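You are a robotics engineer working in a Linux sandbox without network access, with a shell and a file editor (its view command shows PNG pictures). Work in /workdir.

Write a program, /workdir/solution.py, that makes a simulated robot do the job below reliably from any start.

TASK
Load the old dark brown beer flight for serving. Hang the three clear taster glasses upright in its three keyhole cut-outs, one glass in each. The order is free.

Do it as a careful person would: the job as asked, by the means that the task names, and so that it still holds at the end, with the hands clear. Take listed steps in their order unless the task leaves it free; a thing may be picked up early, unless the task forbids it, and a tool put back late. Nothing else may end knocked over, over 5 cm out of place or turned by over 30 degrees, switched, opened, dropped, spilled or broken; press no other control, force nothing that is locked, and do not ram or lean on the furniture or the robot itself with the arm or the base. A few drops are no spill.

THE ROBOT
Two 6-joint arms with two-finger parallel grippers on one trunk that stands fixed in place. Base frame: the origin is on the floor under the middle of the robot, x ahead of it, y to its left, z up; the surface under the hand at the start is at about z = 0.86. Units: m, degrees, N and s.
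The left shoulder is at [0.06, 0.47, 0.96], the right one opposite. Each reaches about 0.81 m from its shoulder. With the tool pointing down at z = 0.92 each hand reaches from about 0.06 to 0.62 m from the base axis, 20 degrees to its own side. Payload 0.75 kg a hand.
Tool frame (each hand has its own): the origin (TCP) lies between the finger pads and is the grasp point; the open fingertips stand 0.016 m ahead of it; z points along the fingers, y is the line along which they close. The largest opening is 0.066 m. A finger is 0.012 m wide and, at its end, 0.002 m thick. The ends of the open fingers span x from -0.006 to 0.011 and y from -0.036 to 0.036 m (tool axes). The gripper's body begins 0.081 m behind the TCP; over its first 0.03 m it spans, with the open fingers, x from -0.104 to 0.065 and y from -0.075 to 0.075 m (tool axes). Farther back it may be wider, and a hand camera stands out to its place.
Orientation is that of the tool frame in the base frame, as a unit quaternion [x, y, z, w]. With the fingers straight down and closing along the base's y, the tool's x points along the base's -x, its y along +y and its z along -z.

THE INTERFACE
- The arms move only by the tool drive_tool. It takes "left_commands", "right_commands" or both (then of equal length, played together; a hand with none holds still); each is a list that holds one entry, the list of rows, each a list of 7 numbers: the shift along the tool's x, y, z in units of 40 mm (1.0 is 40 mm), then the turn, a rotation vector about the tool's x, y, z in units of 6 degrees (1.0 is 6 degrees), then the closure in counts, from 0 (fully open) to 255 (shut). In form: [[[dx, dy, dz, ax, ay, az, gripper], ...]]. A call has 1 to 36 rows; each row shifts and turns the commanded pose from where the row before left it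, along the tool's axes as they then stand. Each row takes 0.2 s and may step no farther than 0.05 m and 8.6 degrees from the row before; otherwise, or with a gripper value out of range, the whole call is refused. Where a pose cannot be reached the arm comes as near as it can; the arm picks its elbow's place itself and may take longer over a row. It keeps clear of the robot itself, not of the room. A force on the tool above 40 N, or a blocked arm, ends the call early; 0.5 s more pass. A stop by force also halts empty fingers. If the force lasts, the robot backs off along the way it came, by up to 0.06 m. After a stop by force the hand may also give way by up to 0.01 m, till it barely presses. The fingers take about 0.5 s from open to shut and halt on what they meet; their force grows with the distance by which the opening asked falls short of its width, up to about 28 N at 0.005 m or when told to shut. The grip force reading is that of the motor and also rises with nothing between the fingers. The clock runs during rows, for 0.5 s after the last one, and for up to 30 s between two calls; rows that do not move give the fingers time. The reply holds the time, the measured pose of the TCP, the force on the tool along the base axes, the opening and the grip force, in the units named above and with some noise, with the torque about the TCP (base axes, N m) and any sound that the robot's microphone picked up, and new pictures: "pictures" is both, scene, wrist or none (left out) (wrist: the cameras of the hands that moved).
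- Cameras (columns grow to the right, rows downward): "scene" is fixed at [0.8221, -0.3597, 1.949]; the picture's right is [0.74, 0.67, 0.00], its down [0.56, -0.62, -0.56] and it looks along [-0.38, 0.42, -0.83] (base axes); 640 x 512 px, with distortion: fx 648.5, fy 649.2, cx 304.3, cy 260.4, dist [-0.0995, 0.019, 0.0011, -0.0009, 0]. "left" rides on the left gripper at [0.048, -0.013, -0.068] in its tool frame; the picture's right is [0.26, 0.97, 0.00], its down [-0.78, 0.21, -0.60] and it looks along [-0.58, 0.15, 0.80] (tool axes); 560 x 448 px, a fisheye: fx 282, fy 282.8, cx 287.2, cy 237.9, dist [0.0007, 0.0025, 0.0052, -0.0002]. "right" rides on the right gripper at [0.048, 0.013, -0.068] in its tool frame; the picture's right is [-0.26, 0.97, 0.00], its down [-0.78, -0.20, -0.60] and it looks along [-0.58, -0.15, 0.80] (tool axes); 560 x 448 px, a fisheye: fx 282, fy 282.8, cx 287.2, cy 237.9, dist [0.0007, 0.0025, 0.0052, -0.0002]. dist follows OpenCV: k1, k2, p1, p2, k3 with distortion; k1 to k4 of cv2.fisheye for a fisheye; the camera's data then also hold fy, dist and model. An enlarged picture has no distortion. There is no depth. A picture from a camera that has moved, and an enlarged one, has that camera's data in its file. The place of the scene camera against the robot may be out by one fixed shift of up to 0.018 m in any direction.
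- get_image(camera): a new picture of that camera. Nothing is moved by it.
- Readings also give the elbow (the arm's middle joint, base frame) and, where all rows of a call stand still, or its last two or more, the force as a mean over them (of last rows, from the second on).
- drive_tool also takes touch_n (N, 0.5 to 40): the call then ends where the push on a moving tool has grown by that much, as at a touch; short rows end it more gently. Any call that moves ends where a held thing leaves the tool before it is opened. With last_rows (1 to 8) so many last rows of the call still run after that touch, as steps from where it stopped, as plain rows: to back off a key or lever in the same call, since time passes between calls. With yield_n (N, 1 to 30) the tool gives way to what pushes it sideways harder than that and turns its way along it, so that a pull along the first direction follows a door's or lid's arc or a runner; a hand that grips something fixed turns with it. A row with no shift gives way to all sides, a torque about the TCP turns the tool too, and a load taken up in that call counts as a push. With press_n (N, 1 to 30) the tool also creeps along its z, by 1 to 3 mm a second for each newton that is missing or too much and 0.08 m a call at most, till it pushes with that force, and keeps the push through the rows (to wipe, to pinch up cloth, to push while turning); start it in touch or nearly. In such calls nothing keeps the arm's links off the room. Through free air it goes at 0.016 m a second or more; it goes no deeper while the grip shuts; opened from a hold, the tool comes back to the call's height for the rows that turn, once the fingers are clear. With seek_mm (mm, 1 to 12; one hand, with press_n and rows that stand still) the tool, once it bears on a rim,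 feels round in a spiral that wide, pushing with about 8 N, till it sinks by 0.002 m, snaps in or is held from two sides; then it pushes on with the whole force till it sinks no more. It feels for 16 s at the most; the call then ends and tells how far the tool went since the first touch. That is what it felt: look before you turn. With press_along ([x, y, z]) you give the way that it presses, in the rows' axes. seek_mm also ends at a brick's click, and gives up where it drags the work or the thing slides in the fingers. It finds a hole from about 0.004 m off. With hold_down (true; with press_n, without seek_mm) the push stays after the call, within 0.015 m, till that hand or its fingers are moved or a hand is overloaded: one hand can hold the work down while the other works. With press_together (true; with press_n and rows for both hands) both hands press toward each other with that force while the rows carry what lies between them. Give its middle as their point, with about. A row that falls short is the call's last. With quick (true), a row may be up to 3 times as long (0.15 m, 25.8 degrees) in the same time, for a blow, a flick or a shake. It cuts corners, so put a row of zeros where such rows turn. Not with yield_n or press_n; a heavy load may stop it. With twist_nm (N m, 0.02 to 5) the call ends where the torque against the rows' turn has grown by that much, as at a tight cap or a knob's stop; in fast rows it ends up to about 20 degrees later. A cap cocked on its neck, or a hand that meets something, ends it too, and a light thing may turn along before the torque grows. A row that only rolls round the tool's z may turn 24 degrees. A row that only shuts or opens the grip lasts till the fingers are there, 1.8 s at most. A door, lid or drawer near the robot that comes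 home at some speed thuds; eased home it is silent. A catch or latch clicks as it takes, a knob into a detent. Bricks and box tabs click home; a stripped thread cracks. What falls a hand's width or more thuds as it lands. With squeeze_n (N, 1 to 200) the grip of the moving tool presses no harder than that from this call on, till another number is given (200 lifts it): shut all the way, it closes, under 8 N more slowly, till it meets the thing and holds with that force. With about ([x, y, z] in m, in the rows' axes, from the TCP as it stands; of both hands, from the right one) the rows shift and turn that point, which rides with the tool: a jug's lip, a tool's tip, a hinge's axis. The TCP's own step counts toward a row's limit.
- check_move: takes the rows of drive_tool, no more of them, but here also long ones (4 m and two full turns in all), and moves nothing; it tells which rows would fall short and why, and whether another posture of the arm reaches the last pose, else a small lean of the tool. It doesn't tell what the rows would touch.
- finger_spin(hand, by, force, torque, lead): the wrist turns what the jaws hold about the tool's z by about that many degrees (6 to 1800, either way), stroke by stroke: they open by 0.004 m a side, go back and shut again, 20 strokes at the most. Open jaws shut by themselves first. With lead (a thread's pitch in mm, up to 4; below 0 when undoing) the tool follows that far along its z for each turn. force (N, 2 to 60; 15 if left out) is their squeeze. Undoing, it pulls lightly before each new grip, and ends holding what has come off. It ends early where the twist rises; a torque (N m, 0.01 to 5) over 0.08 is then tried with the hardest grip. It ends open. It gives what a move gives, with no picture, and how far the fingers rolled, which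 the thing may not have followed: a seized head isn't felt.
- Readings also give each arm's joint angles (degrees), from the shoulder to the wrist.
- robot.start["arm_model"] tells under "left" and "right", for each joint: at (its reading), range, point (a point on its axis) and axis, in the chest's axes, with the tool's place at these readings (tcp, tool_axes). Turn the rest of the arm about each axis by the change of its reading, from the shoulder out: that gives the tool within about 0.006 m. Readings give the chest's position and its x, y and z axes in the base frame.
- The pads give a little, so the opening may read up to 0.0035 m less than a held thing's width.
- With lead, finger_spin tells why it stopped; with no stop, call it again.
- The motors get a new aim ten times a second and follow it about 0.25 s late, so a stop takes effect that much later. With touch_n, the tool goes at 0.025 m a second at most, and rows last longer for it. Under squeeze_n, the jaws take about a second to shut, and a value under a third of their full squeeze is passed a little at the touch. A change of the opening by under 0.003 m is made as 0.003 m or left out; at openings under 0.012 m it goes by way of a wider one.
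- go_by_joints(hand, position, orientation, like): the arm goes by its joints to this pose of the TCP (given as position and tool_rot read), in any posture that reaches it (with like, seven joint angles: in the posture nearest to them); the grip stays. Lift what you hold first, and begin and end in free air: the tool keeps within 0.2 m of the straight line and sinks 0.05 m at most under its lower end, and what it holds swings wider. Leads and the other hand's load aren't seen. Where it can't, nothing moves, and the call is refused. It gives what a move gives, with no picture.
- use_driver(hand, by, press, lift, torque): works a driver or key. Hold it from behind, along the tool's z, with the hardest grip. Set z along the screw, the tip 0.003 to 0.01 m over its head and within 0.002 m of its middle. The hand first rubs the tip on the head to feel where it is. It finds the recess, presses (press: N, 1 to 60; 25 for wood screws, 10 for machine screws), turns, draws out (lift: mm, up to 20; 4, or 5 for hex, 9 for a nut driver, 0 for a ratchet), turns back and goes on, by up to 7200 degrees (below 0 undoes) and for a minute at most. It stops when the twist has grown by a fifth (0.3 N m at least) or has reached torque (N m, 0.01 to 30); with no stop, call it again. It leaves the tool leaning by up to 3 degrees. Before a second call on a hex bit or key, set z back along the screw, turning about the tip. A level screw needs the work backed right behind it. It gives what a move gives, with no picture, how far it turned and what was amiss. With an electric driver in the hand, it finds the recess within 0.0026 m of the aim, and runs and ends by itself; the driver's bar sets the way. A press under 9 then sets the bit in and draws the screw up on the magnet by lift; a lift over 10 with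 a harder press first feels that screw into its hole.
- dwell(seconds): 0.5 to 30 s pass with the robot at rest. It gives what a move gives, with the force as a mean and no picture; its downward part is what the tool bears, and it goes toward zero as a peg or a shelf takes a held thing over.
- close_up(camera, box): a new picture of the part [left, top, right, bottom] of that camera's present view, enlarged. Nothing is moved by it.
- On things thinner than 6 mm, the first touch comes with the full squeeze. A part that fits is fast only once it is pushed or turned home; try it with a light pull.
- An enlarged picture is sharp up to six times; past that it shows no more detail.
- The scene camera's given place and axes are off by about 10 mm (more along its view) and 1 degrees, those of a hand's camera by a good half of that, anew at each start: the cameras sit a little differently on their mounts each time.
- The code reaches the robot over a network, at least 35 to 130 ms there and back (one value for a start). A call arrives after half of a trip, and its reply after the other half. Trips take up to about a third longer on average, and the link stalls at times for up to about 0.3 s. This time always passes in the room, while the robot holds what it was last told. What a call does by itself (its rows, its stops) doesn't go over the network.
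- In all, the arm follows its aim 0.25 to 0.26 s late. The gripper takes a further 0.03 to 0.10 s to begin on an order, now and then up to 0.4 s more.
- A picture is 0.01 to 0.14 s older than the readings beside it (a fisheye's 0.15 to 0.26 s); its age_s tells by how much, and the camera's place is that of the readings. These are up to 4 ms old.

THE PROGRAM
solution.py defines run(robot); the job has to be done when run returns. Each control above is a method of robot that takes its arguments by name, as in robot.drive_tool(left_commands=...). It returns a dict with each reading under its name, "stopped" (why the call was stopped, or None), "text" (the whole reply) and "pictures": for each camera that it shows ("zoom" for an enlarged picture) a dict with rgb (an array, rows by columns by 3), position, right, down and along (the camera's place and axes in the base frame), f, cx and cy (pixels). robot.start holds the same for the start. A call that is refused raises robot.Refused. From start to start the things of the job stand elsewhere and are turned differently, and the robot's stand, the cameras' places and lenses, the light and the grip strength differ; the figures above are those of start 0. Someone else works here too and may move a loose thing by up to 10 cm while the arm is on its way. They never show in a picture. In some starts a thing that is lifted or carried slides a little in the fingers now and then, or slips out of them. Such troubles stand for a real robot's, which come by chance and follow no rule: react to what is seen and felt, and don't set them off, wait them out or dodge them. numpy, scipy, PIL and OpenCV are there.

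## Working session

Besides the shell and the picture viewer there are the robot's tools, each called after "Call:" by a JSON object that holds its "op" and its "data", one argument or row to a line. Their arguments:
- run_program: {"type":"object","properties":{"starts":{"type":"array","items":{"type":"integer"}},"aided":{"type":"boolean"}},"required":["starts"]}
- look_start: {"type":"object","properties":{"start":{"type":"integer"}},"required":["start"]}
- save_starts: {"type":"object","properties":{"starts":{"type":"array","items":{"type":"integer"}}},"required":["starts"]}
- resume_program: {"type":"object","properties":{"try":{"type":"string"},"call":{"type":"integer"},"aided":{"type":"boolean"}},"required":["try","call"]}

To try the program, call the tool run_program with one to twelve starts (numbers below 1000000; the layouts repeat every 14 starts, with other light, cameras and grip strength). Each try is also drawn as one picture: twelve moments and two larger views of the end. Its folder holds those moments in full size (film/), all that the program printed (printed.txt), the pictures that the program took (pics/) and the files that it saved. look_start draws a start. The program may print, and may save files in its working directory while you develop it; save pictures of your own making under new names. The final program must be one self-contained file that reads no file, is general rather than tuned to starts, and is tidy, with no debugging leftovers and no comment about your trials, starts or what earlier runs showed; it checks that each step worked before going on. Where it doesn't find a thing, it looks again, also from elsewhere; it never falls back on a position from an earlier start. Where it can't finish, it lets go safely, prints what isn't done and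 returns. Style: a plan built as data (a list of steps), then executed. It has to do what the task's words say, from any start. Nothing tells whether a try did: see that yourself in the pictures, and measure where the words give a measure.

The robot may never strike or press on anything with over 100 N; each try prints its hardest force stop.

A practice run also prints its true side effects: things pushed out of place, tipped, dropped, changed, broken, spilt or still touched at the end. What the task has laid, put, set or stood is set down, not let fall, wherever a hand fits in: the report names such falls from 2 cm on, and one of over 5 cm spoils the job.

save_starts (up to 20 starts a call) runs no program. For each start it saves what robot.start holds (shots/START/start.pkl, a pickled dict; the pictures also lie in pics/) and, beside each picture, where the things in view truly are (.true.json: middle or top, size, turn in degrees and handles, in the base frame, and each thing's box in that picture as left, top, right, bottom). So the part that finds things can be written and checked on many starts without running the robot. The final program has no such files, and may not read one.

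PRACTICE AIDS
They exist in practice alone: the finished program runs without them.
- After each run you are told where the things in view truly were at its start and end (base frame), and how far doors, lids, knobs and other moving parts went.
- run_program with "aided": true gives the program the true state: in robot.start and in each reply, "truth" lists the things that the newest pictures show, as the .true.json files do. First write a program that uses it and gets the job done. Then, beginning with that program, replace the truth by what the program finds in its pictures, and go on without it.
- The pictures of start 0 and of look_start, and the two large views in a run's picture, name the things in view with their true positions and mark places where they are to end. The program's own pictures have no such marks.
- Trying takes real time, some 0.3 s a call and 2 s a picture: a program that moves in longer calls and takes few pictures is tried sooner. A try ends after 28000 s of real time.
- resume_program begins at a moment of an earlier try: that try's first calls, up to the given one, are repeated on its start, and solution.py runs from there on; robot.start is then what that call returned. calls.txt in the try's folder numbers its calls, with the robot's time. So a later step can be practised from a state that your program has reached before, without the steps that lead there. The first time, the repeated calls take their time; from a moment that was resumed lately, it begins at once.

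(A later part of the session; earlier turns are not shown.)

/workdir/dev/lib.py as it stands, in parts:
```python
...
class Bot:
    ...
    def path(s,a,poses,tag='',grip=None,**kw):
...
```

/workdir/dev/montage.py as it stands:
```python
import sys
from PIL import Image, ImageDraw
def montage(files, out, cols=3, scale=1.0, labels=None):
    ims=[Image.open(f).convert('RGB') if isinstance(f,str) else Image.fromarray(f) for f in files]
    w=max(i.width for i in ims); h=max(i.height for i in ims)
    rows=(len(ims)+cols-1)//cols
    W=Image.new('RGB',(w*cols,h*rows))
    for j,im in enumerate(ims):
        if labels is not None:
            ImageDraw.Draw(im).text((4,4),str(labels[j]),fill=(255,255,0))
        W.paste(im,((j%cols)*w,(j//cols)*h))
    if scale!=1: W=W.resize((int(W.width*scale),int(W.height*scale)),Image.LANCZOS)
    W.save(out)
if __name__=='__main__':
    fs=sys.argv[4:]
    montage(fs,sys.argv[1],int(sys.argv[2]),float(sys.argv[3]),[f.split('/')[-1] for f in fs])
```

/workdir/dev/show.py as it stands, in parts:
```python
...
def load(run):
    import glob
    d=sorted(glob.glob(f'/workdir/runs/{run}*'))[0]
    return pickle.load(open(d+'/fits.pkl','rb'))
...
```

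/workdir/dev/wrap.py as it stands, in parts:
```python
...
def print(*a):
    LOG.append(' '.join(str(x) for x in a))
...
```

Call:
{"op": "run_program", "data": {
  "starts": [14,15,16,17,18,19,20,21],
  "aided": true
}}

```text
start 14: the program ran to its end; ended at 424 s after 247 calls; force stops 0; side effects: none; picture: runs/017_start14/film.png
truly, at the start (base frame, m): taster glass middle [0.443, 0.336, 0.913], turned 38.0 degrees; old beer flight first keyhole top [0.602, 0.19, 0.906], turned -90.0 degrees; taster glass middle [0.394, 0.067, 0.913], turned 132.0 degrees; old beer flight second keyhole top [0.602, 0.1, 0.906], turned -90.0 degrees; taster glass middle [0.457, -0.13, 0.913], turned -159.0 degrees; old beer flight third keyhole top [0.601, 0.01, 0.906], turned -90.0 degrees; grimy carriage bolt middle [0.577, 0.234, 0.917], turned -90.0 degrees; work light button middle [0.51, 0.418, 1.153], slid to -0.0 (shut 0.0, open 0.002); small-headed carriage bolt middle [0.575, -0.033, 0.917], turned -90.0 degrees; old beer flight middle [0.633, 0.1, 0.959], turned -90.0 degrees; top tool drawer middle [0.452, 0.069, 0.713], slid to 0.0 (shut 0.0, open 0.36); grimy carriage bolt middle [0.693, 0.233, 0.917], turned -90.0 degrees
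truly, at the end (base frame, m): taster glass middle [0.601, 0.189, 0.963], turned -120.0 degrees; old beer flight first keyhole top [0.602, 0.189, 0.906], turned -90.0 degrees; taster glass middle [0.602, 0.099, 0.96], turned 27.0 degrees; old beer flight second keyhole top [0.602, 0.099, 0.906], turned -90.0 degrees; taster glass middle [0.601, 0.009, 0.96], turned 153.0 degrees; old beer flight third keyhole top [0.602, 0.009, 0.906], turned -90.0 degrees
truly, parts that move: work light button slides from 0 (shut) to 2 (open) mm: -0 at the start, -0 to -0 on the way, -0 at the end; top tool drawer slides from 0 (shut) to 360 (open) mm: 0 at the start, 0 to 0 on the way, 0 at the end; top supply drawer slides from 0 (shut) to 360 (open) mm: 0 at the start, 0 to 0 on the way, 0 at the end; second toolbox latch turns from 0 (shut) to 80 (open) degrees: -0 at the start, -0 to -0 on the way, -0 at the end; first toolbox latch turns from 0 (shut) to 80 (open) degrees: -0 at the start, -0 to -0 on the way, -0 at the end; toolbox handle turns from 0 (shut) to 90 (open) degrees: -0 at the start, -0 to -0 on the way, -0 at the end; toolbox lid turns from 0 (shut) to 100 (open) degrees: -0 at the start, -0 to -0 on the way, -0 at the end; computer power button slides from 0 (shut) to 2 (open) mm: -0 at the start, -0 to -0 on the way, -0 at the end
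#29 Looking again, because the glass is not where it was.
#247 Done: a glass hangs in each of the three keyholes.

start 15: the program ran to its end; ended at 445 s after 264 calls; force stops 0; side effects: none; picture: runs/017_start15/film.png
truly, at the start (base frame, m): taster glass middle [0.35, 0.194, 0.913], turned -177.0 degrees; old beer flight first keyhole top [0.552, 0.24, 0.906], turned -90.0 degrees; taster glass middle [0.414, -0.008, 0.913], turned 177.0 degrees; old beer flight second keyhole top [0.552, 0.15, 0.906], turned -90.0 degrees; taster glass middle [0.406, -0.144, 0.913], turned -101.0 degrees; old beer flight third keyhole top [0.551, 0.06, 0.906], turned -90.0 degrees; grimy carriage bolt middle [0.527, 0.285, 0.917], turned -90.0 degrees; small-headed carriage bolt middle [0.525, 0.017, 0.917], turned -90.0 degrees; old beer flight middle [0.583, 0.15, 0.959], turned -90.0 degrees; grimy carriage bolt middle [0.643, 0.283, 0.917], turned -90.0 degrees; grimy carriage bolt middle [0.641, 0.025, 0.917], turned -90.0 degrees; top tool drawer middle [0.402, 0.119, 0.713], slid to 0.0 (shut 0.0, open 0.36); oak flight board middle [0.58, -0.35, 0.975], turned -90.0 degrees; first toolbox latch middle [0.756, 0.212, 0.958], turned to -0.0 degrees (shut 0.0, open 80.0)
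truly, at the end (base frame, m): taster glass middle [0.552, 0.242, 0.963], turned -60.0 degrees; old beer flight first keyhole top [0.553, 0.242, 0.906], turned -91.0 degrees; taster glass middle [0.549, 0.152, 0.963], turned -164.0 degrees; old beer flight second keyhole top [0.551, 0.152, 0.906], turned -91.0 degrees; taster glass middle [0.547, 0.062, 0.965], turned -166.0 degrees; old beer flight third keyhole top [0.549, 0.062, 0.906], turned -91.0 degrees
truly, parts that move: top tool drawer slides from 0 (shut) to 360 (open) mm: 0 at the start, 0 to 0 on the way, 0 at the end; first toolbox latch turns from 0 (shut) to 80 (open) degrees: -0 at the start, -0 to -0 on the way, -0 at the end; top supply drawer slides from 0 (shut) to 360 (open) mm: 0 at the start, 0 to 0 on the way, 0 at the end; second toolbox latch turns from 0 (shut) to 80 (open) degrees: -0 at the start, -0 to -0 on the way, -0 at the end; toolbox handle turns from 0 (shut) to 90 (open) degrees: -0 at the start, -0 to -0 on the way, -0 at the end; toolbox lid turns from 0 (shut) to 100 (open) degrees: -0 at the start, -0 to -0 on the way, -0 at the end
STEP take left #219
#264 Done: a glass hangs in each of the three keyholes.

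start 16: the program ran to its end; ended at 424 s after 239 calls; force stops 0; side effects: none; picture: runs/017_start16/film.png
truly, at the start (base frame, m): taster glass middle [0.418, 0.3, 0.913], turned 177.0 degrees; old beer flight first keyhole top [0.552, 0.14, 0.906], turned -90.0 degrees; taster glass middle [0.284, 0.005, 0.913], turned 82.0 degrees; old beer flight second keyhole top [0.552, 0.05, 0.906], turned -90.0 degrees; taster glass middle [0.403, -0.218, 0.913], turned -111.0 degrees; old beer flight third keyhole top [0.551, -0.04, 0.906], turned -90.0 degrees; grimy carriage bolt middle [0.527, 0.184, 0.917], turned -90.0 degrees; small-headed carriage bolt middle [0.525, -0.083, 0.917], turned -90.0 degrees; old beer flight middle [0.583, 0.05, 0.959], turned -90.0 degrees; grimy carriage bolt middle [0.643, 0.183, 0.917], turned -90.0 degrees; grimy carriage bolt middle [0.641, -0.075, 0.917], turned -90.0 degrees; top tool drawer middle [0.402, 0.019, 0.713], slid to 0.0 (shut 0.0, open 0.36)
truly, at the end (base frame, m): taster glass middle [0.552, 0.14, 0.96], turned 176.0 degrees; old beer flight first keyhole top [0.552, 0.14, 0.906], turned -90.0 degrees; taster glass middle [0.552, 0.049, 0.963], turned 112.0 degrees; old beer flight second keyhole top [0.552, 0.049, 0.906], turned -90.0 degrees; taster glass middle [0.551, -0.04, 0.961], turned -149.0 degrees; old beer flight third keyhole top [0.551, -0.04, 0.906], turned -90.0 degrees
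truly, parts that move: top tool drawer slides from 0 (shut) to 360 (open) mm: 0 at the start, 0 to 0 on the way, 0 at the end; top supply drawer slides from 0 (shut) to 360 (open) mm: 0 at the start, 0 to 0 on the way, 0 at the end; first toolbox latch turns from 0 (shut) to 80 (open) degrees: -0 at the start, -0 to -0 on the way, -0 at the end; second toolbox latch turns from 0 (shut) to 80 (open) degrees: -0 at the start, -0 to -0 on the way, -0 at the end; toolbox handle turns from 0 (shut) to 90 (open) degrees: -0 at the start, -0 to -0 on the way, -0 at the end; toolbox lid turns from 0 (shut) to 100 (open) degrees: -0 at the start, -0 to -0 on the way, -0 at the end; work light button slides from 0 (shut) to 2 (open) mm: -0 at the start, -0 to -0 on the way, -0 at the end
#88 Looking again, because the glass is not where it was.
#173 Looking again, because the glass is not where it was.
#239 Done: a glass hangs in each of the three keyholes.

start 17: the program ran to its end; ended at 386 s after 233 calls; force stops 0; side effects: none; picture: runs/017_start17/film.png
truly, at the start (base frame, m): taster glass middle [0.447, 0.275, 0.913], turned -80.0 degrees; old beer flight first keyhole top [0.602, 0.19, 0.906], turned -90.0 degrees; taster glass middle [0.346, -0.038, 0.913], turned -55.0 degrees; old beer flight second keyhole top [0.602, 0.1, 0.906], turned -90.0 degrees; taster glass middle [0.424, -0.195, 0.913], turned -130.0 degrees; old beer flight third keyhole top [0.601, 0.01, 0.906], turned -90.0 degrees; small-headed carriage bolt middle [0.575, -0.033, 0.917], turned -90.0 degrees; grimy carriage bolt middle [0.577, 0.235, 0.917], turned -90.0 degrees; old beer flight middle [0.633, 0.1, 0.959], turned -90.0 degrees; grimy carriage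 bolt middle [0.693, 0.233, 0.917], turned -90.0 degrees; top tool drawer middle [0.452, 0.069, 0.713], slid to 0.0 (shut 0.0, open 0.36); grimy carriage bolt middle [0.691, -0.025, 0.917], turned -90.0 degrees
truly, at the end (base frame, m): taster glass middle [0.602, 0.19, 0.96], turned -75.0 degrees; old beer flight first keyhole top [0.603, 0.19, 0.906], turned -90.0 degrees; taster glass middle [0.603, 0.1, 0.96], turned -25.0 degrees; old beer flight second keyhole top [0.603, 0.1, 0.906], turned -90.0 degrees; taster glass middle [0.603, 0.01, 0.961], turned -130.0 degrees; old beer flight third keyhole top [0.603, 0.01, 0.906], turned -90.0 degrees
truly, parts that move: top tool drawer slides from 0 (shut) to 360 (open) mm: 0 at the start, 0 to 0 on the way, 0 at the end; top supply drawer slides from 0 (shut) to 360 (open) mm: 0 at the start, 0 to 0 on the way, 0 at the end; first toolbox latch turns from 0 (shut) to 80 (open) degrees: -0 at the start, -0 to -0 on the way, -0 at the end; second toolbox latch turns from 0 (shut) to 80 (open) degrees: -0 at the start, -0 to -0 on the way, -0 at the end; toolbox handle turns from 0 (shut) to 90 (open) degrees: -0 at the start, -0 to -0 on the way, -0 at the end; work light button slides from 0 (shut) to 2 (open) mm: -0 at the start, -0 to -0 on the way, -0 at the end
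#29 Looking again, because the glass is not where it was.
#233 Done: a glass hangs in each of the three keyholes.

start 18: the program ran to its end; ended at 411 s after 236 calls; force stops 0; side effects: none; picture: runs/017_start18/film.png
truly, at the start (base frame, m): taster glass middle [0.482, 0.034, 0.913], turned -177.0 degrees; old beer flight first keyhole top [0.652, 0.14, 0.906], turned -90.0 degrees; taster glass middle [0.424, -0.151, 0.913], turned -141.0 degrees; old beer flight second keyhole top [0.652, 0.05, 0.906], turned -90.0 degrees; taster glass middle [0.673, -0.205, 0.913], turned -58.0 degrees; old beer flight third keyhole top [0.651, -0.04, 0.906], turned -90.0 degrees; small-headed carriage bolt middle [0.625, -0.083, 0.917], turned -90.0 degrees; work light button middle [0.56, 0.368, 1.153], slid to -0.0 (shut 0.0, open 0.002); grimy carriage bolt middle [0.627, 0.185, 0.917], turned -90.0 degrees; old beer flight middle [0.683, 0.05, 0.959], turned -90.0 degrees
truly, at the end (base frame, m): taster glass middle [0.651, 0.138, 0.96], turned -53.0 degrees; old beer flight first keyhole top [0.652, 0.137, 0.906], turned -90.0 degrees; taster glass middle [0.652, 0.047, 0.963], turned -111.0 degrees; old beer flight second keyhole top [0.652, 0.047, 0.906], turned -90.0 degrees; taster glass middle [0.651, -0.043, 0.963], turned -41.0 degrees; old beer flight third keyhole top [0.652, -0.043, 0.906], turned -90.0 degrees
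truly, parts that move: work light button slides from 0 (shut) to 2 (open) mm: -0 at the start, -0 to -0 on the way, -0 at the end; top tool drawer slides from 0 (shut) to 360 (open) mm: 0 at the start, 0 to 0 on the way, 0 at the end; first toolbox latch turns from 0 (shut) to 80 (open) degrees: -0 at the start, -0 to -0 on the way, -0 at the end; second toolbox latch turns from 0 (shut) to 80 (open) degrees: -0 at the start, -0 to -0 on the way, -0 at the end; middle tool drawer slides from 0 (shut) to 360 (open) mm: 0 at the start, 0 to 0 on the way, 0 at the end; toolbox handle turns from 0 (shut) to 90 (open) degrees: -0 at the start, -0 to -0 on the way, -0 at the end; toolbox lid turns from 0 (shut) to 100 (open) degrees: -0 at the start, -0 to -0 on the way, -0 at the end
#236 Done: a glass hangs in each of the three keyholes.

start 19: the program ran to its end; ended at 484 s after 280 calls; force stops 0; side effects: none; picture: runs/017_start19/film.png
truly, at the start (base frame, m): taster glass middle [0.508, 0.336, 0.913], turned -26.0 degrees; old beer flight first keyhole top [0.602, 0.19, 0.906], turned -90.0 degrees; taster glass middle [0.415, 0.034, 0.913], turned 57.0 degrees; old beer flight second keyhole top [0.602, 0.1, 0.906], turned -90.0 degrees; taster glass middle [0.416, -0.205, 0.913], turned 69.0 degrees; old beer flight third keyhole top [0.601, 0.01, 0.906], turned -90.0 degrees; grimy carriage bolt middle [0.577, 0.234, 0.917], turned -90.0 degrees; small-headed carriage bolt middle [0.575, -0.033, 0.917], turned -90.0 degrees; old beer flight middle [0.633, 0.1, 0.959], turned -90.0 degrees; grimy carriage bolt middle [0.693, 0.233, 0.917], turned -90.0 degrees; top tool drawer middle [0.452, 0.069, 0.713], slid to 0.0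 (shut 0.0, open 0.36); grimy carriage bolt middle [0.691, -0.025, 0.917], turned -90.0 degrees
truly, at the end (base frame, m): taster glass middle [0.601, 0.19, 0.96], turned -28.0 degrees; old beer flight first keyhole top [0.603, 0.19, 0.906], turned -90.0 degrees; taster glass middle [0.602, 0.099, 0.963], turned 90.0 degrees; old beer flight second keyhole top [0.602, 0.099, 0.906], turned -90.0 degrees; taster glass middle [0.601, 0.009, 0.96], turned 101.0 degrees; old beer flight third keyhole top [0.602, 0.009, 0.906], turned -90.0 degrees
truly, parts that move: top tool drawer slides from 0 (shut) to 360 (open) mm: 0 at the start, 0 to 0 on the way, 0 at the end; top supply drawer slides from 0 (shut) to 360 (open) mm: 0 at the start, 0 to 0 on the way, 0 at the end; second toolbox latch turns from 0 (shut) to 80 (open) degrees: -0 at the start, -0 to -0 on the way, -0 at the end; first toolbox latch turns from 0 (shut) to 80 (open) degrees: -0 at the start, -0 to -0 on the way, -0 at the end; toolbox handle turns from 0 (shut) to 90 (open) degrees: -0 at the start, -0 to -0 on the way, -0 at the end; work light button slides from 0 (shut) to 2 (open) mm: -0 at the start, -0 to -0 on the way, -0 at the end; computer power button slides from 0 (shut) to 2 (open) mm: -0 at the start, -0 to -0 on the way, -0 at the end
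#29 Looking again, because the glass is not where it was.
#134 Looking again, because the glass has slid in the fingers.
#280 Done: a glass hangs in each of the three keyholes.

start 20: the program ran to its end; ended at 537 s after 327 calls; force stops 0; side effects: none; picture: runs/017_start20/film.png
truly, at the start (base frame, m): taster glass middle [0.353, 0.251, 0.913], turned 91.0 degrees; old beer flight first keyhole top [0.602, 0.14, 0.906], turned -90.0 degrees; taster glass middle [0.405, -0.016, 0.913], turned 45.0 degrees; old beer flight second keyhole top [0.602, 0.05, 0.906], turned -90.0 degrees; taster glass middle [0.425, -0.202, 0.913], turned -117.0 degrees; old beer flight third keyhole top [0.601, -0.04, 0.906], turned -90.0 degrees; small-headed carriage bolt middle [0.575, -0.083, 0.917], turned -90.0 degrees; grimy carriage bolt middle [0.577, 0.185, 0.917], turned -90.0 degrees; old beer flight middle [0.633, 0.05, 0.959], turned -90.0 degrees; top tool drawer middle [0.452, 0.019, 0.713], slid to 0.0 (shut 0.0, open 0.36)
truly, at the end (base frame, m): taster glass middle [0.602, 0.135, 0.963], turned 68.0 degrees; old beer flight first keyhole top [0.602, 0.135, 0.906], turned -89.0 degrees; taster glass middle [0.602, 0.045, 0.96], turned 79.0 degrees; old beer flight second keyhole top [0.603, 0.045, 0.906], turned -89.0 degrees; taster glass middle [0.604, -0.045, 0.962], turned -120.0 degrees; old beer flight third keyhole top [0.604, -0.045, 0.906], turned -89.0 degrees
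truly, parts that move: top tool drawer slides from 0 (shut) to 360 (open) mm: 0 at the start, 0 to 0 on the way, 0 at the end; top supply drawer slides from 0 (shut) to 360 (open) mm: 0 at the start, 0 to 0 on the way, 0 at the end; second toolbox latch turns from 0 (shut) to 80 (open) degrees: -0 at the start, -0 to -0 on the way, -0 at the end; first toolbox latch turns from 0 (shut) to 80 (open) degrees: -0 at the start, -0 to -0 on the way, -0 at the end; work light button slides from 0 (shut) to 2 (open) mm: -0 at the start, -0 to -0 on the way, -0 at the end; toolbox handle turns from 0 (shut) to 90 (open) degrees: -0 at the start, -0 to -0 on the way, -0 at the end; toolbox lid turns from 0 (shut) to 100 (open) degrees: -0 at the start, -0 to -0 on the way, -0 at the end
STEP take right #93
#110 Looking again, because the glass did not go down into its keyhole.
#327 Done: a glass hangs in each of the three keyholes.

start 21: the program ran to its end; ended at 359 s after 221 calls; force stops 0; side effects: none; picture: runs/017_start21/film.png
truly, at the start (base frame, m): taster glass middle [0.44, 0.32, 0.913], turned 103.0 degrees; old beer flight first keyhole top [0.602, 0.19, 0.906], turned -90.0 degrees; taster glass middle [0.405, -0.122, 0.913], turned -68.0 degrees; taster glass middle [0.526, -0.172, 0.913], turned -44.0 degrees; old beer flight third keyhole top [0.601, 0.01, 0.906], turned -90.0 degrees; small-headed carriage bolt middle [0.575, -0.033, 0.917], turned -90.0 degrees; work light button middle [0.51, 0.418, 1.153], slid to -0.0 (shut 0.0, open 0.002); old beer flight middle [0.633, 0.1, 0.959], turned -90.0 degrees; top tool drawer middle [0.452, 0.069, 0.713], slid to 0.0 (shut 0.0, open 0.36); grimy carriage bolt middle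 [0.691, -0.025, 0.917], turned -90.0 degrees
truly, at the end (base frame, m): taster glass middle [0.602, 0.192, 0.959], turned 101.0 degrees; old beer flight first keyhole top [0.603, 0.192, 0.906], turned -90.0 degrees; taster glass middle [0.602, 0.102, 0.96], turned -1.0 degrees; old beer flight second keyhole top [0.603, 0.101, 0.906], turned -90.0 degrees; taster glass middle [0.603, 0.011, 0.963], turned -39.0 degrees; old beer flight third keyhole top [0.602, 0.011, 0.906], turned -90.0 degrees
truly, parts that move: work light button slides from 0 (shut) to 2 (open) mm: -0 at the start, -0 to -0 on the way, -0 at the end; top tool drawer slides from 0 (shut) to 360 (open) mm: 0 at the start, 0 to 0 on the way, 0 at the end; top supply drawer slides from 0 (shut) to 360 (open) mm: 0 at the start, 0 to 0 on the way, 0 at the end; second toolbox latch turns from 0 (shut) to 80 (open) degrees: -0 at the start, -0 to -0 on the way, -0 at the end; first toolbox latch turns from 0 (shut) to 80 (open) degrees: -0 at the start, -0 to -0 on the way, -0 at the end; toolbox handle turns from 0 (shut) to 90 (open) degrees: -0 at the start, -0 to -0 on the way, -0 at the end; toolbox lid turns from 0 (shut) to 100 (open) degrees: -0 at the start, -0 to -0 on the way, -0 at the end
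#221 Done: a glass hangs in each of the three keyholes.
```

```bash
cd /workdir && python dev/summ.py 017 && python dev/tilts.py 017 | cut -c1-330 && awk "/STEP lower/{c++} c>=1&&c<=2" runs/017_start20/log.txt | sed 's/ t=[0-9.]*//; s/rGlass//' | cut -c1-170 | head -48
```

```text
017_start14 tilts [1, 1, 1] flight [ 0. -1.] low {'light': 0.11, 'glass': 0.34, '_load': 0.38, 'check': 0.4} push #57:5 #207:3
017_start15 tilts [0, 7, 0] flight [-1.  1.] low {'light': 0.12, 'glass': 0.38, '_load': 0.37, 'check': 0.41} push
017_start16 tilts [1, 1, 1] flight [0. 0.] low {'light': 0.21, 'glass': 0.22, '_load': 0.48, 'check': 0.44} push #173:8
017_start17 tilts [1, 1, 1] flight [1. 0.] low {'light': 0.14, 'glass': 0.4, '_load': 0.42, 'check': 0.51} push
017_start18 tilts [3, 1, 5] flight [ 0. -3.] low {'light': 0.17, 'glass': 0.35, '_load': 0.39, 'check': 0.4} push #41:7 #117:6
017_start19 tilts [4, 0, 1] flight [ 0. -1.] low {'light': 0.13, 'glass': 0.32, '_load': 0.42, 'check': 0.53} push
017_start20 tilts [1, 3, 1] flight [ 1. -5.] low {'light': 0.18, 'glass': 0.33, '_load': 0.41, 'check': 0.35} push #215:5
017_start21 tilts [1, 1, 1] flight [1. 2.] low {'light': 0.18, 'glass': 0.44, '_load': 0.48, 'check': 0.59} push
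017_start15 -1 lower/_load:2~2(0.52) lower/_load:1~1(0.51) let_go/_load:1~0(0.51) let_go/glass:1~1(0.42) #203:10 #205:7 lower/_load:0~1(0.51) lower/_load:0~1(0.52) let_go/_load:0~1(0.52) let_go/glass:0~2(0.50)
017_start15 0 lower/_load:0~1(0.45) let_go/_load:0~0(0.42) let_go/glass:0~0(0.44) #203:8 #205:7
017_start18 1 lower/_load:1~0(0.48) lower/_load:1~0(0.48) let_go/_load:1~0(0.45) let_go/glass:1~2(0.45) #225:3
017_start18 -1 lower/_load:3~2(0.53) lower/_load:5~4(0.52) let_go/_load:5~5(0.48) let_go/glass:5~6(0.40)
017_start19 1 lower/_load:1~0(0.70) let_go/_load:4~4(0.65) let_go/glass:4~5(0.56)
017_start20 -1 lower/_load:1~2(0.60) lower/_load:1~2(0.58) let_go/_load:1~1(0.60) let_go/glass:1~3(0.48) lower/_load:2~1(0.59) lower/_load:2~1(0.57) lower/_load:1~1(0.60) lower/_load:1~0(0.62) let_go/_load:1~1(0.61) let_go/glass:1~2(0.56)
017_start20 0 lower/_load:1~1(0.49) lower/_load:3~3(0.48) let_go/_load:3~3(0.44) let_go/glass:3~6(0.33)
017_start21 -1 lower/_load:1~2(0.56) lower/_load:2~3(0.57) let_go/_load:0~2(0.56) let_go/glass:1~1(0.44)
26 0.5311145256565988 0.8062527858615931
STEP lower right #68
     move right calls=6 miss=[-0.6  2.1  4. ] w=0.0588 J=[-48.7, 33.3, 54.3] F=[-3.5, -0.9, 2.2]
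  #75 lower/see_load  s=0.51 d=[-3.8 -1.1  0.4] tilt=[ 1.9 -0.3] E=[-7.3 14.7  4.6] true=[0.606, -0.041, 0.994] 2 w=[0.0659, 0.0588]
     move right calls=1 miss=[-2.8  3.5  5.6] w=0.0588 J=[-60.9, 29.0, 67.1] F=[-0.1, 3.4, 6.7]
  #77 lower/see_load  s=0.60 d=[-2.4 -1.1  0.5] tilt=[1.7 0.1] E=[-8.5 16.1  4.9] true=[0.606, -0.041, 0.967] 1 w=[0.0659, 0.0588]
     move right calls=1 miss=[-2.7  3.8  4. ] w=0.0588 J=[-63.8, 28.1, 70.0] F=[-1.7, 0.2, 5.8]
  #79 lower/see_load  s=0.58 d=[-3.  -0.9  0.2] tilt=[2.2 0.2] E=[-7.6 16.7  4. ] true=[0.605, -0.041, 0.966] 1 w=[0.0659, 0.0588]
     move right calls=1 miss=[-4.3  4.7  2.3] w=0.0588 J=[-72.7, 26.7, 79.2] F=[13.2, 19.1, -3.8]
  #82 let_go/see_load  s=0.60 d=[-3.2  3.4 -0.5] tilt=[ 0.6 -0.6] E=[-9.2 17.5  4.6] true=[0.605, -0.041, 0.963] 1 w=[0.0659, 0.0659]
     move right calls=6 miss=[ 0.  -0.5  1.4] w=0.0659 J=[-72.1, 27.4, 78.2] F=[3.0, 2.2, 4.9]
     move right calls=1 miss=[ 0.8 -0.2  3. ] w=0.0659 J=[-83.2, 28.6, 91.5] F=[15.6, 15.8, -3.6]
  #90 let_go/see_glass  s=0.48 d=[-1.5  1.7 -0.9] tilt=[ 2.9 -1. ] E=[-8.7 18.8  3.6] true=[0.605, -0.041, 0.963] 1
STEP check right #91
  #93 check/see_flight Flight s=0.60 d=[3.3 6.9 4.5] tilt=[-1.1 -0.2] E=[2.4 4.9 4.5] true=[0.635, 0.049] -89.0
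  #93 g/check  s=0.36 d=[-8.6  3.   7. ] tilt=[12.8 -0.8] E=[2.  5.  4.6] true=[0.605, -0.041, 0.963] 1
STEP take right #93
     move right calls=1 miss=[-0.3  1.7  1.7] w=0.0659 J=[-71.2, 29.7, 80.2] F=[-1.4, 1.4, 5.7]
  #95 take/see_glass  s=0.51 d=[-0.3 12.8 -4.1] tilt=[ 2.3 -1.8] E=[-7.9 17.   1.7] true=[0.605, -0.041, 0.963] 1
     move right calls=1 miss=[ 2.3 -0.7  3.5] w=0.0659 J=[-72.2, 29.6, 81.5] F=[-11.7, -14.7, 1.3]
  #97 take/see_glass  s=0.44 d=[-1.2 -0.9  0.9] tilt=[ 2.8 -0.9] E=[-8.6 16.9  2.7] true=[0.605, -0.041, 0.963] 1
     move right calls=1 miss=[0.1 0.6 0.7] w=0.0659 J=[-66.5, 29.3, 74.1] F=[-14.1, -15.8, -0.8]
  #99 take/see_glass  s=0.54 d=[-0.5 -0.5  1.4] tilt=[ 3.8 -0.7] E=[-8.3 16.6  4. ] true=[0.605, -0.041, 0.963] 1
     move right calls=1 miss=[ 0.9 -1.2 -0.4] w=0.0659 J=[-59.0, 29.7, 65.3] F=[-16.6, -17.7, -0.4]
  #101 take/see_glass  s=0.62 d=[ 1.1 -0.6  0.8] tilt=[ 2.4 -0.9] E=[-8.5 15.8  4.8] true=[0.605, -0.041, 0.963] 1
  #103 take/see_load  s=0.57 d=[ 0.4 -0.4 -0.8] tilt=[ 2.  -0.8] E=[-8.2 16.6  4.4] true=[0.605, -0.042, 0.963] 1 w=[0.0659, 0.0584]
STEP lower right #103
     move right calls=1 miss=[-6.4  9.5 -9.5] w=0.0584 J=[-58.0, 29.4, 62.1] F=[14.8, 21.3, -6.3]
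  #105 lower/see_load  s=0.58 d=[-0.3 -0.6  0.1] tilt=[1.3 0.4] E=[-7.9 15.9  5. ] true=[0.605, -0.045, 0.978] 1 w=[0.0659, 0.0584]
     move right calls=1 miss=[-7.8 11.1  6.3] w=0.0584 J=[-66.6, 27.1, 71.4] F=[0.4, 8.8, 6.8]
  #107 lower/see_load  s=0.59 d=[ 0.2 -0.2 -0.3] tilt=[-0.4 -0.6] E=[-8.6 17.   4. ] true=[0.605, -0.044, 0.966] 2 w=[0.0659, 0.0584]
     move right calls=1 miss=[-7.8 10.9  4.2] w=0.0584 J=[-66.6, 26.9, 71.4] F=[-3.6, 3.5, 5.7]
  #109 lower/see_load  s=0.57 d=[-0.2 -0.1 -0.1] tilt=[-0.1 -0.6] E=[-8.9 17.   4.1] true=[0.605, -0.044, 0.964] 2 w=[0.0659, 0.0584]
     move right calls=1 miss=[-7.9 10.7  3.5] w=0.0584 J=[-66.8, 26.9, 71.7] F=[-0.6, 6.7, 5.6]
#110 Looking again, because the glass did not go down into its keyhole.
  #111 clear_hands/see_load  s=0.55 d=[ 0.6  0.6 -0.6] tilt=[-0.9 -1. ] E=[-9.  16.9  2.8] true=[0.605, -0.044, 0.964] 2 w=[0.0659, 0.0584]
STEP stand right #113
  #115 stand/see_load  s=0.53 d=[-0.9  0.   1.1] tilt=[1.1 0.1] E=[-6.3 15.   4.3] true=[0.454, -0.207, 1.053] 1 w=[0.0659, 0.0584]
  #117 stand/see_load  s=0.59 d=[ 0.  -0.5 -0. ] tilt=[ 0.1 -0.2] E=[-9.7 17.4  0.8] true=[0.459, -0.209, 0.975] 3 w=[0.0659, 0.0584]
  #119 stand/see_load  s=0.57 d=[ 0.2 -0.2 -0.4] tilt=[-0. -0.] E=[-11.1  18.3  -0.9] true=[0.461, -0.21, 0.927] 4 w=[0.0659, 0.0584]
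     move right calls=1 miss=[ 0.4 -0.3  2.9] w=0.0584 J=[-135.7, 30.6, 144.4] F=[1.1, 1.6, 8.5]
  #122 let_go/see_load  s=0.59 d=[ 0.1  0.3 -0.7] tilt=[3.9 0.5] E=[-10.8  18.9  -1.8] true=[0.464, -0.21, 0.913] 0 w=[0.0659, 0.0659]
     move right calls=1 miss=[ 0.2 -0.3 -0.5] w=0.0659 J=[-136.6, 30.6, 145.2] F=[0.8, 2.8, 6.7]
     move right calls=1 miss=[-0.9  0.   1.5] w=0.0659 J=[-131.3, 33.1, 142.9] F=[11.2, 9.1, -6.1]
  #125 let_go/see_glass  s=0.52 d=[ 0.1  1.  -1.6] tilt=[5.2 0.8] E=[-9.4 20.2 -3.5] true=[0.464, -0.21, 0.913] 0
  #129 survey/find_flight Flight s=0.81 d=[5.2 4.8 0.4] tilt=[-0.1 -0.1]
  #130 survey/hangs Glass s=0.33 d=[-19.2   8.7   0.3] tilt=[17.6 -8.5] E=[197.  147.7  45.1] true=[0.405, -0.016, 0.913] 0
  #131 survey/hangs Glass s=0.31 d=[-12.6   9.3  -1. ] tilt=[12.7 -7.7] E=[199.2  59.   45.2] true=[0.405, -0.016, 0.913] 0
  #132 survey/hangs Glass s=0.29 d=[-13.7   7.1   1.1] tilt=[13.9 -5.1] E=[199.4 -30.8  47.3] true=[0.405, -0.016, 0.913] 0
```

```bash
cd /workdir && awk "/STEP hang/{c++} c>=3" runs/017_start15/log.txt | sed 's/ t=[0-9.]*//; s/rGlass//' | cut -c1-170 | head -40; grep -A8 PLAN runs/017_start15/log.txt | head -12; python dev/show.py 017_start20 93; cp /tmp/m.png /tmp/m1.png
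```

```text
STEP hang left #172
  #174 check_load/see_load  s=0.46 d=[ 2.8 -1.6  4.5] tilt=[-2.3  1.3] E=[ 4.6 -2.4  0.3] true=[0.412, 0.25, 1.06] 1 w=[0.0592, 0.0659]
  #175 hang/find_flight Flight s=0.72 d=[-5.7  0.9 -0.2] tilt=[ 0.2 -0.4] E=[ 6.3  6.9 -0.2] true=[0.583, 0.15] -90.0
     move left calls=1 miss=[-1.5  1.3  2. ] w=0.0592 J=[-46.6, 38.3, 65.3] F=[-11.6, 7.0, -4.8]
  #177 check_load/see_load  s=0.46 d=[-1.  -0.4  0.5] tilt=[0.9 1.2] E=[ 4.3 -2.3  1. ] true=[0.433, 0.252, 1.043] 2 w=[0.0592, 0.0659]
  #177 hang/see_flight Flight s=0.44 d=[ -3.3 -11.6   4.1] tilt=[-1.9  0.8] E=[ 3.2 -3.2  4.1] true=[0.583, 0.15] -90.0
     move left calls=1 miss=[0.3 1.  0.3] w=0.0592 J=[-51.2, 34.5, 68.5] F=[-11.3, 7.1, -3.9]
  #179 check_load/see_load  s=0.52 d=[ 0.7  0.4 -0.5] tilt=[-0.3  0.3] E=[ 3.9 -1.8  0.2] true=[0.464, 0.242, 1.036] 1 w=[0.0592, 0.0659]
  #179 hang/see_flight Flight s=0.33 d=[-0.1 -1.2  0.3] tilt=[0.1 0.1] E=[-0.1 -2.6 -0.9] true=[0.583, 0.15] -90.0
     move left calls=6 miss=[-0.1 -0.1 -2.2] w=0.0578 J=[-42.2, 29.8, 55.6] F=[-3.3, 2.7, 2.3]
  #187 check_load/see_load  s=0.49 d=[ 1.3 -1.6  4.3] tilt=[-1.9  1.3] E=[ 2.3 -2.2 -1.2] true=[0.549, 0.239, 1.032] 2 w=[0.0578, 0.0659]
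  #187 hang/see_flight Flight s=0.19 d=[ 0.3  2.3 -1.3] tilt=[ 0.5 -0.3] E=[ 0.4 -0.2 -2.1] true=[0.583, 0.15] -90.0
     move left calls=3 miss=[-0.2  0.4 -1.5] w=0.0578 J=[-36.5, 32.4, 49.5] F=[-13.5, 6.9, -5.4]
  #191 check_load/see_load  s=0.47 d=[-0.8  0.7  1. ] tilt=[ 1.3 -0.3] E=[ 3.1 -2.4 -0.7] true=[0.55, 0.242, 1.028] 1 w=[0.0578, 0.0659]
  #191 hang/see_flight Flight s=0.18 d=[2.7 0.  0.1] tilt=[ 0.3 -0. ] E=[ 3.8 -0.6 -1.6] true=[0.583, 0.15] -90.0
     move left calls=4 miss=[-0.2 -0.3 -0.3] w=0.0567 J=[-36.7, 31.5, 48.8] F=[-12.7, 10.1, -4.9]
  #196 check_load/see_load  s=0.46 d=[-1.2  0.4  3.7] tilt=[ 0.1 -0.4] E=[ 3.6 -1.7 -0.7] true=[0.552, 0.241, 1.032] 1 w=[0.0567, 0.0659]
  #196 hang/see_flight Flight s=0.14 d=[ 0.4  0.  -0.6] tilt=[ 0.1 -0. ] E=[ 5.  -0.6 -2.1] true=[0.583, 0.15] -90.0
STEP lower left #196
     move left calls=4 miss=[-0.7 -1.1 -0.1] w=0.0567 J=[-46.3, 25.8, 60.4] F=[0.6, -1.1, -8.0]
  #201 lower/see_load  s=0.46 d=[-0.2  0.2  0.4] tilt=[-0.   0.2] E=[ 2.6 -2.5 -0.3] true=[0.554, 0.241, 0.99] 1 w=[0.0567, 0.0659]
     move left calls=1 miss=[-1.3 -1.3  0.1] w=0.0567 J=[-54.9, 22.6, 69.3] F=[-4.5, 0.0, 6.1]
  #203 lower/see_load  s=0.53 d=[-0.6  0.4  0.2] tilt=[-0.1 -0.2] E=[ 2.8 -2.5 -0.7] true=[0.553, 0.241, 0.963] 1 w=[0.0567, 0.0659]
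  #205 let_go/see_load  s=0.49 d=[ 0.1 -1.2 -0.8] tilt=[-0.6 -0. ] E=[ 2.9 -2.5 -1.6] true=[0.553, 0.241, 0.963] 0 w=[0.0659, 0.0659]
     move left calls=1 miss=[-0.8 -0.1  0.7] w=0.0659 J=[-61.2, 23.0, 77.2] F=[14.8, -8.1, -2.5]
  #207 let_go/see_glass  s=0.43 d=[-0.1 -0.7  0.7] tilt=[-0.3  0.2] E=[ 3.1 -2.4 -0.4] true=[0.553, 0.241, 0.963] 0
STEP check left #208
  #210 check/see_flight Flight s=0.57 d=[-1.9 -3.2 -1.8] tilt=[-1.3 -0.7] E=[ 4.7  4.1 -1.8] true=[0.583, 0.151] -90.0
  #210 g/check  s=0.53 d=[ 6.3 -0.7 -0.3] tilt=[-1.9  0.2] E=[ 3.9 -0.4 -6.3] true=[0.553, 0.241, 0.963] 0
  #213 survey/find_flight Flight s=0.71 d=[-5.3  1.7 -0.2] tilt=[ 0.1 -0.4]
  #214 survey/hangs Glass s=0.61 d=[1.9 1.7 0.5] tilt=[ 0.5 -0.3] E=[ 8.7  8.1 -1.5] true=[0.553, 0.241, 0.963] 0
  #215 survey/hangs Glass s=0.53 d=[-6.5  3.4  0.9] tilt=[ 7.9 -1.8] E=[ 8.5  8.5 -1.6] true=[0.551, 0.151, 0.963] 7
  #216 survey/hangs Glass s=0.43 d=[-4.2  1.   2. ] tilt=[ 4.4 -1.9] E=[ 7.9  6.  -0.2] true=[0.55, 0.061, 0.963] 7
STEP check left #216
  #219 check/see_flight Flight s=0.56 d=[-6.3 -7.3  1.7] tilt=[-0.6  0.9] E=[ 0.4 -0.6  1.7] true=[0.583, 0.151] -90.0
  #219 g/check  s=0.52 d=[-7.6  0.5  2.6] tilt=[ 7.5 -1.6] E=[ 0.  -0.4  1.4] true=[0.55, 0.061, 0.963] 7
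STEP take left #219
     move left calls=1 miss=[-2.6 -1.5 -3.7] w=0.0659 J=[-65.3, 59.7, 95.3] F=[-0.1, -3.6, 5.9]
  #221 take/see_glass  s=0.44 d=[ 1.4 -6.9  0.9] tilt=[ 7.1 -1.2] E=[ 1.1 -7.   2.3] true=[0.55, 0.061, 0.963] 7
     move left calls=1 miss=[-1.3 -1.  -2.3] w=0.0659 J=[-65.5, 56.5, 93.8] F=[-10.9, 15.6, -0.4]
PLAN 0.7s [559. 157. 969.] shift [ 1.9 -2.4  2.1] mounts [array([-6.4,  2.6,  4.9]), array([ 6. , -0.2, -1.7])]
     fetch left [359. 213. 860.] -32 30
     hang left 2 -18 30
     check left 2 -18 30
     fetch left [423.   4. 860.] -37 30
     hang left 1 -17 30
     check left 1 -17 30
     fetch left [ 415. -131.  860.] -44 30
     hang left 0 -9 30
```

```bash
cd /workdir && python - <<'EOF'
import pickle,sys
sys.path.insert(0,'dev')
F=pickle.load(open('runs/017_start15/fits.pkl','rb'))
for f in F:
    if 190<=f['n']<=210 and f['shape']=='NearGlass':
        print(f['n'],[(t['name'][-6:],t['centre'],t.get('tilt')) for t in f['truth'] if t['name'] in('taster glass','old beer flight')])
EOF
python dev/show.py 017_start15 196 201 203 205 207 210; python dev/montage.py /tmp/m2.png 1 1 /tmp/m.png /tmp/m1.png
```

```text
191 [(' glass', [0.55, 0.242, 1.028], 1), (' glass', [0.551, 0.15, 0.964], 0), (' glass', [0.55, 0.06, 0.965], 1), ('flight', [0.583, 0.15, 0.959], 0)]
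196 [(' glass', [0.552, 0.241, 1.032], 1), (' glass', [0.551, 0.15, 0.964], 0), (' glass', [0.55, 0.06, 0.965], 1), ('flight', [0.583, 0.15, 0.959], 0)]
201 [(' glass', [0.554, 0.241, 0.99], 1), (' glass', [0.551, 0.15, 0.964], 0), (' glass', [0.55, 0.06, 0.965], 1), ('flight', [0.583, 0.15, 0.959], 0)]
203 [(' glass', [0.553, 0.241, 0.963], 1), (' glass', [0.551, 0.15, 0.963], 8), (' glass', [0.549, 0.061, 0.964], 10), ('flight', [0.583, 0.15, 0.959], 0)]
205 [(' glass', [0.553, 0.241, 0.963], 0), (' glass', [0.551, 0.151, 0.963], 7), (' glass', [0.55, 0.061, 0.963], 7), ('flight', [0.583, 0.151, 0.959], 0)]
207 [(' glass', [0.553, 0.241, 0.963], 0), (' glass', [0.551, 0.151, 0.963], 7), (' glass', [0.55, 0.061, 0.963], 7), ('flight', [0.583, 0.151, 0.959], 0)]
210 [(' glass', [0.553, 0.241, 0.963], 0), (' glass', [0.551, 0.151, 0.963], 7), (' glass', [0.55, 0.061, 0.963], 7), ('flight', [0.583, 0.151, 0.959], 0)]
```

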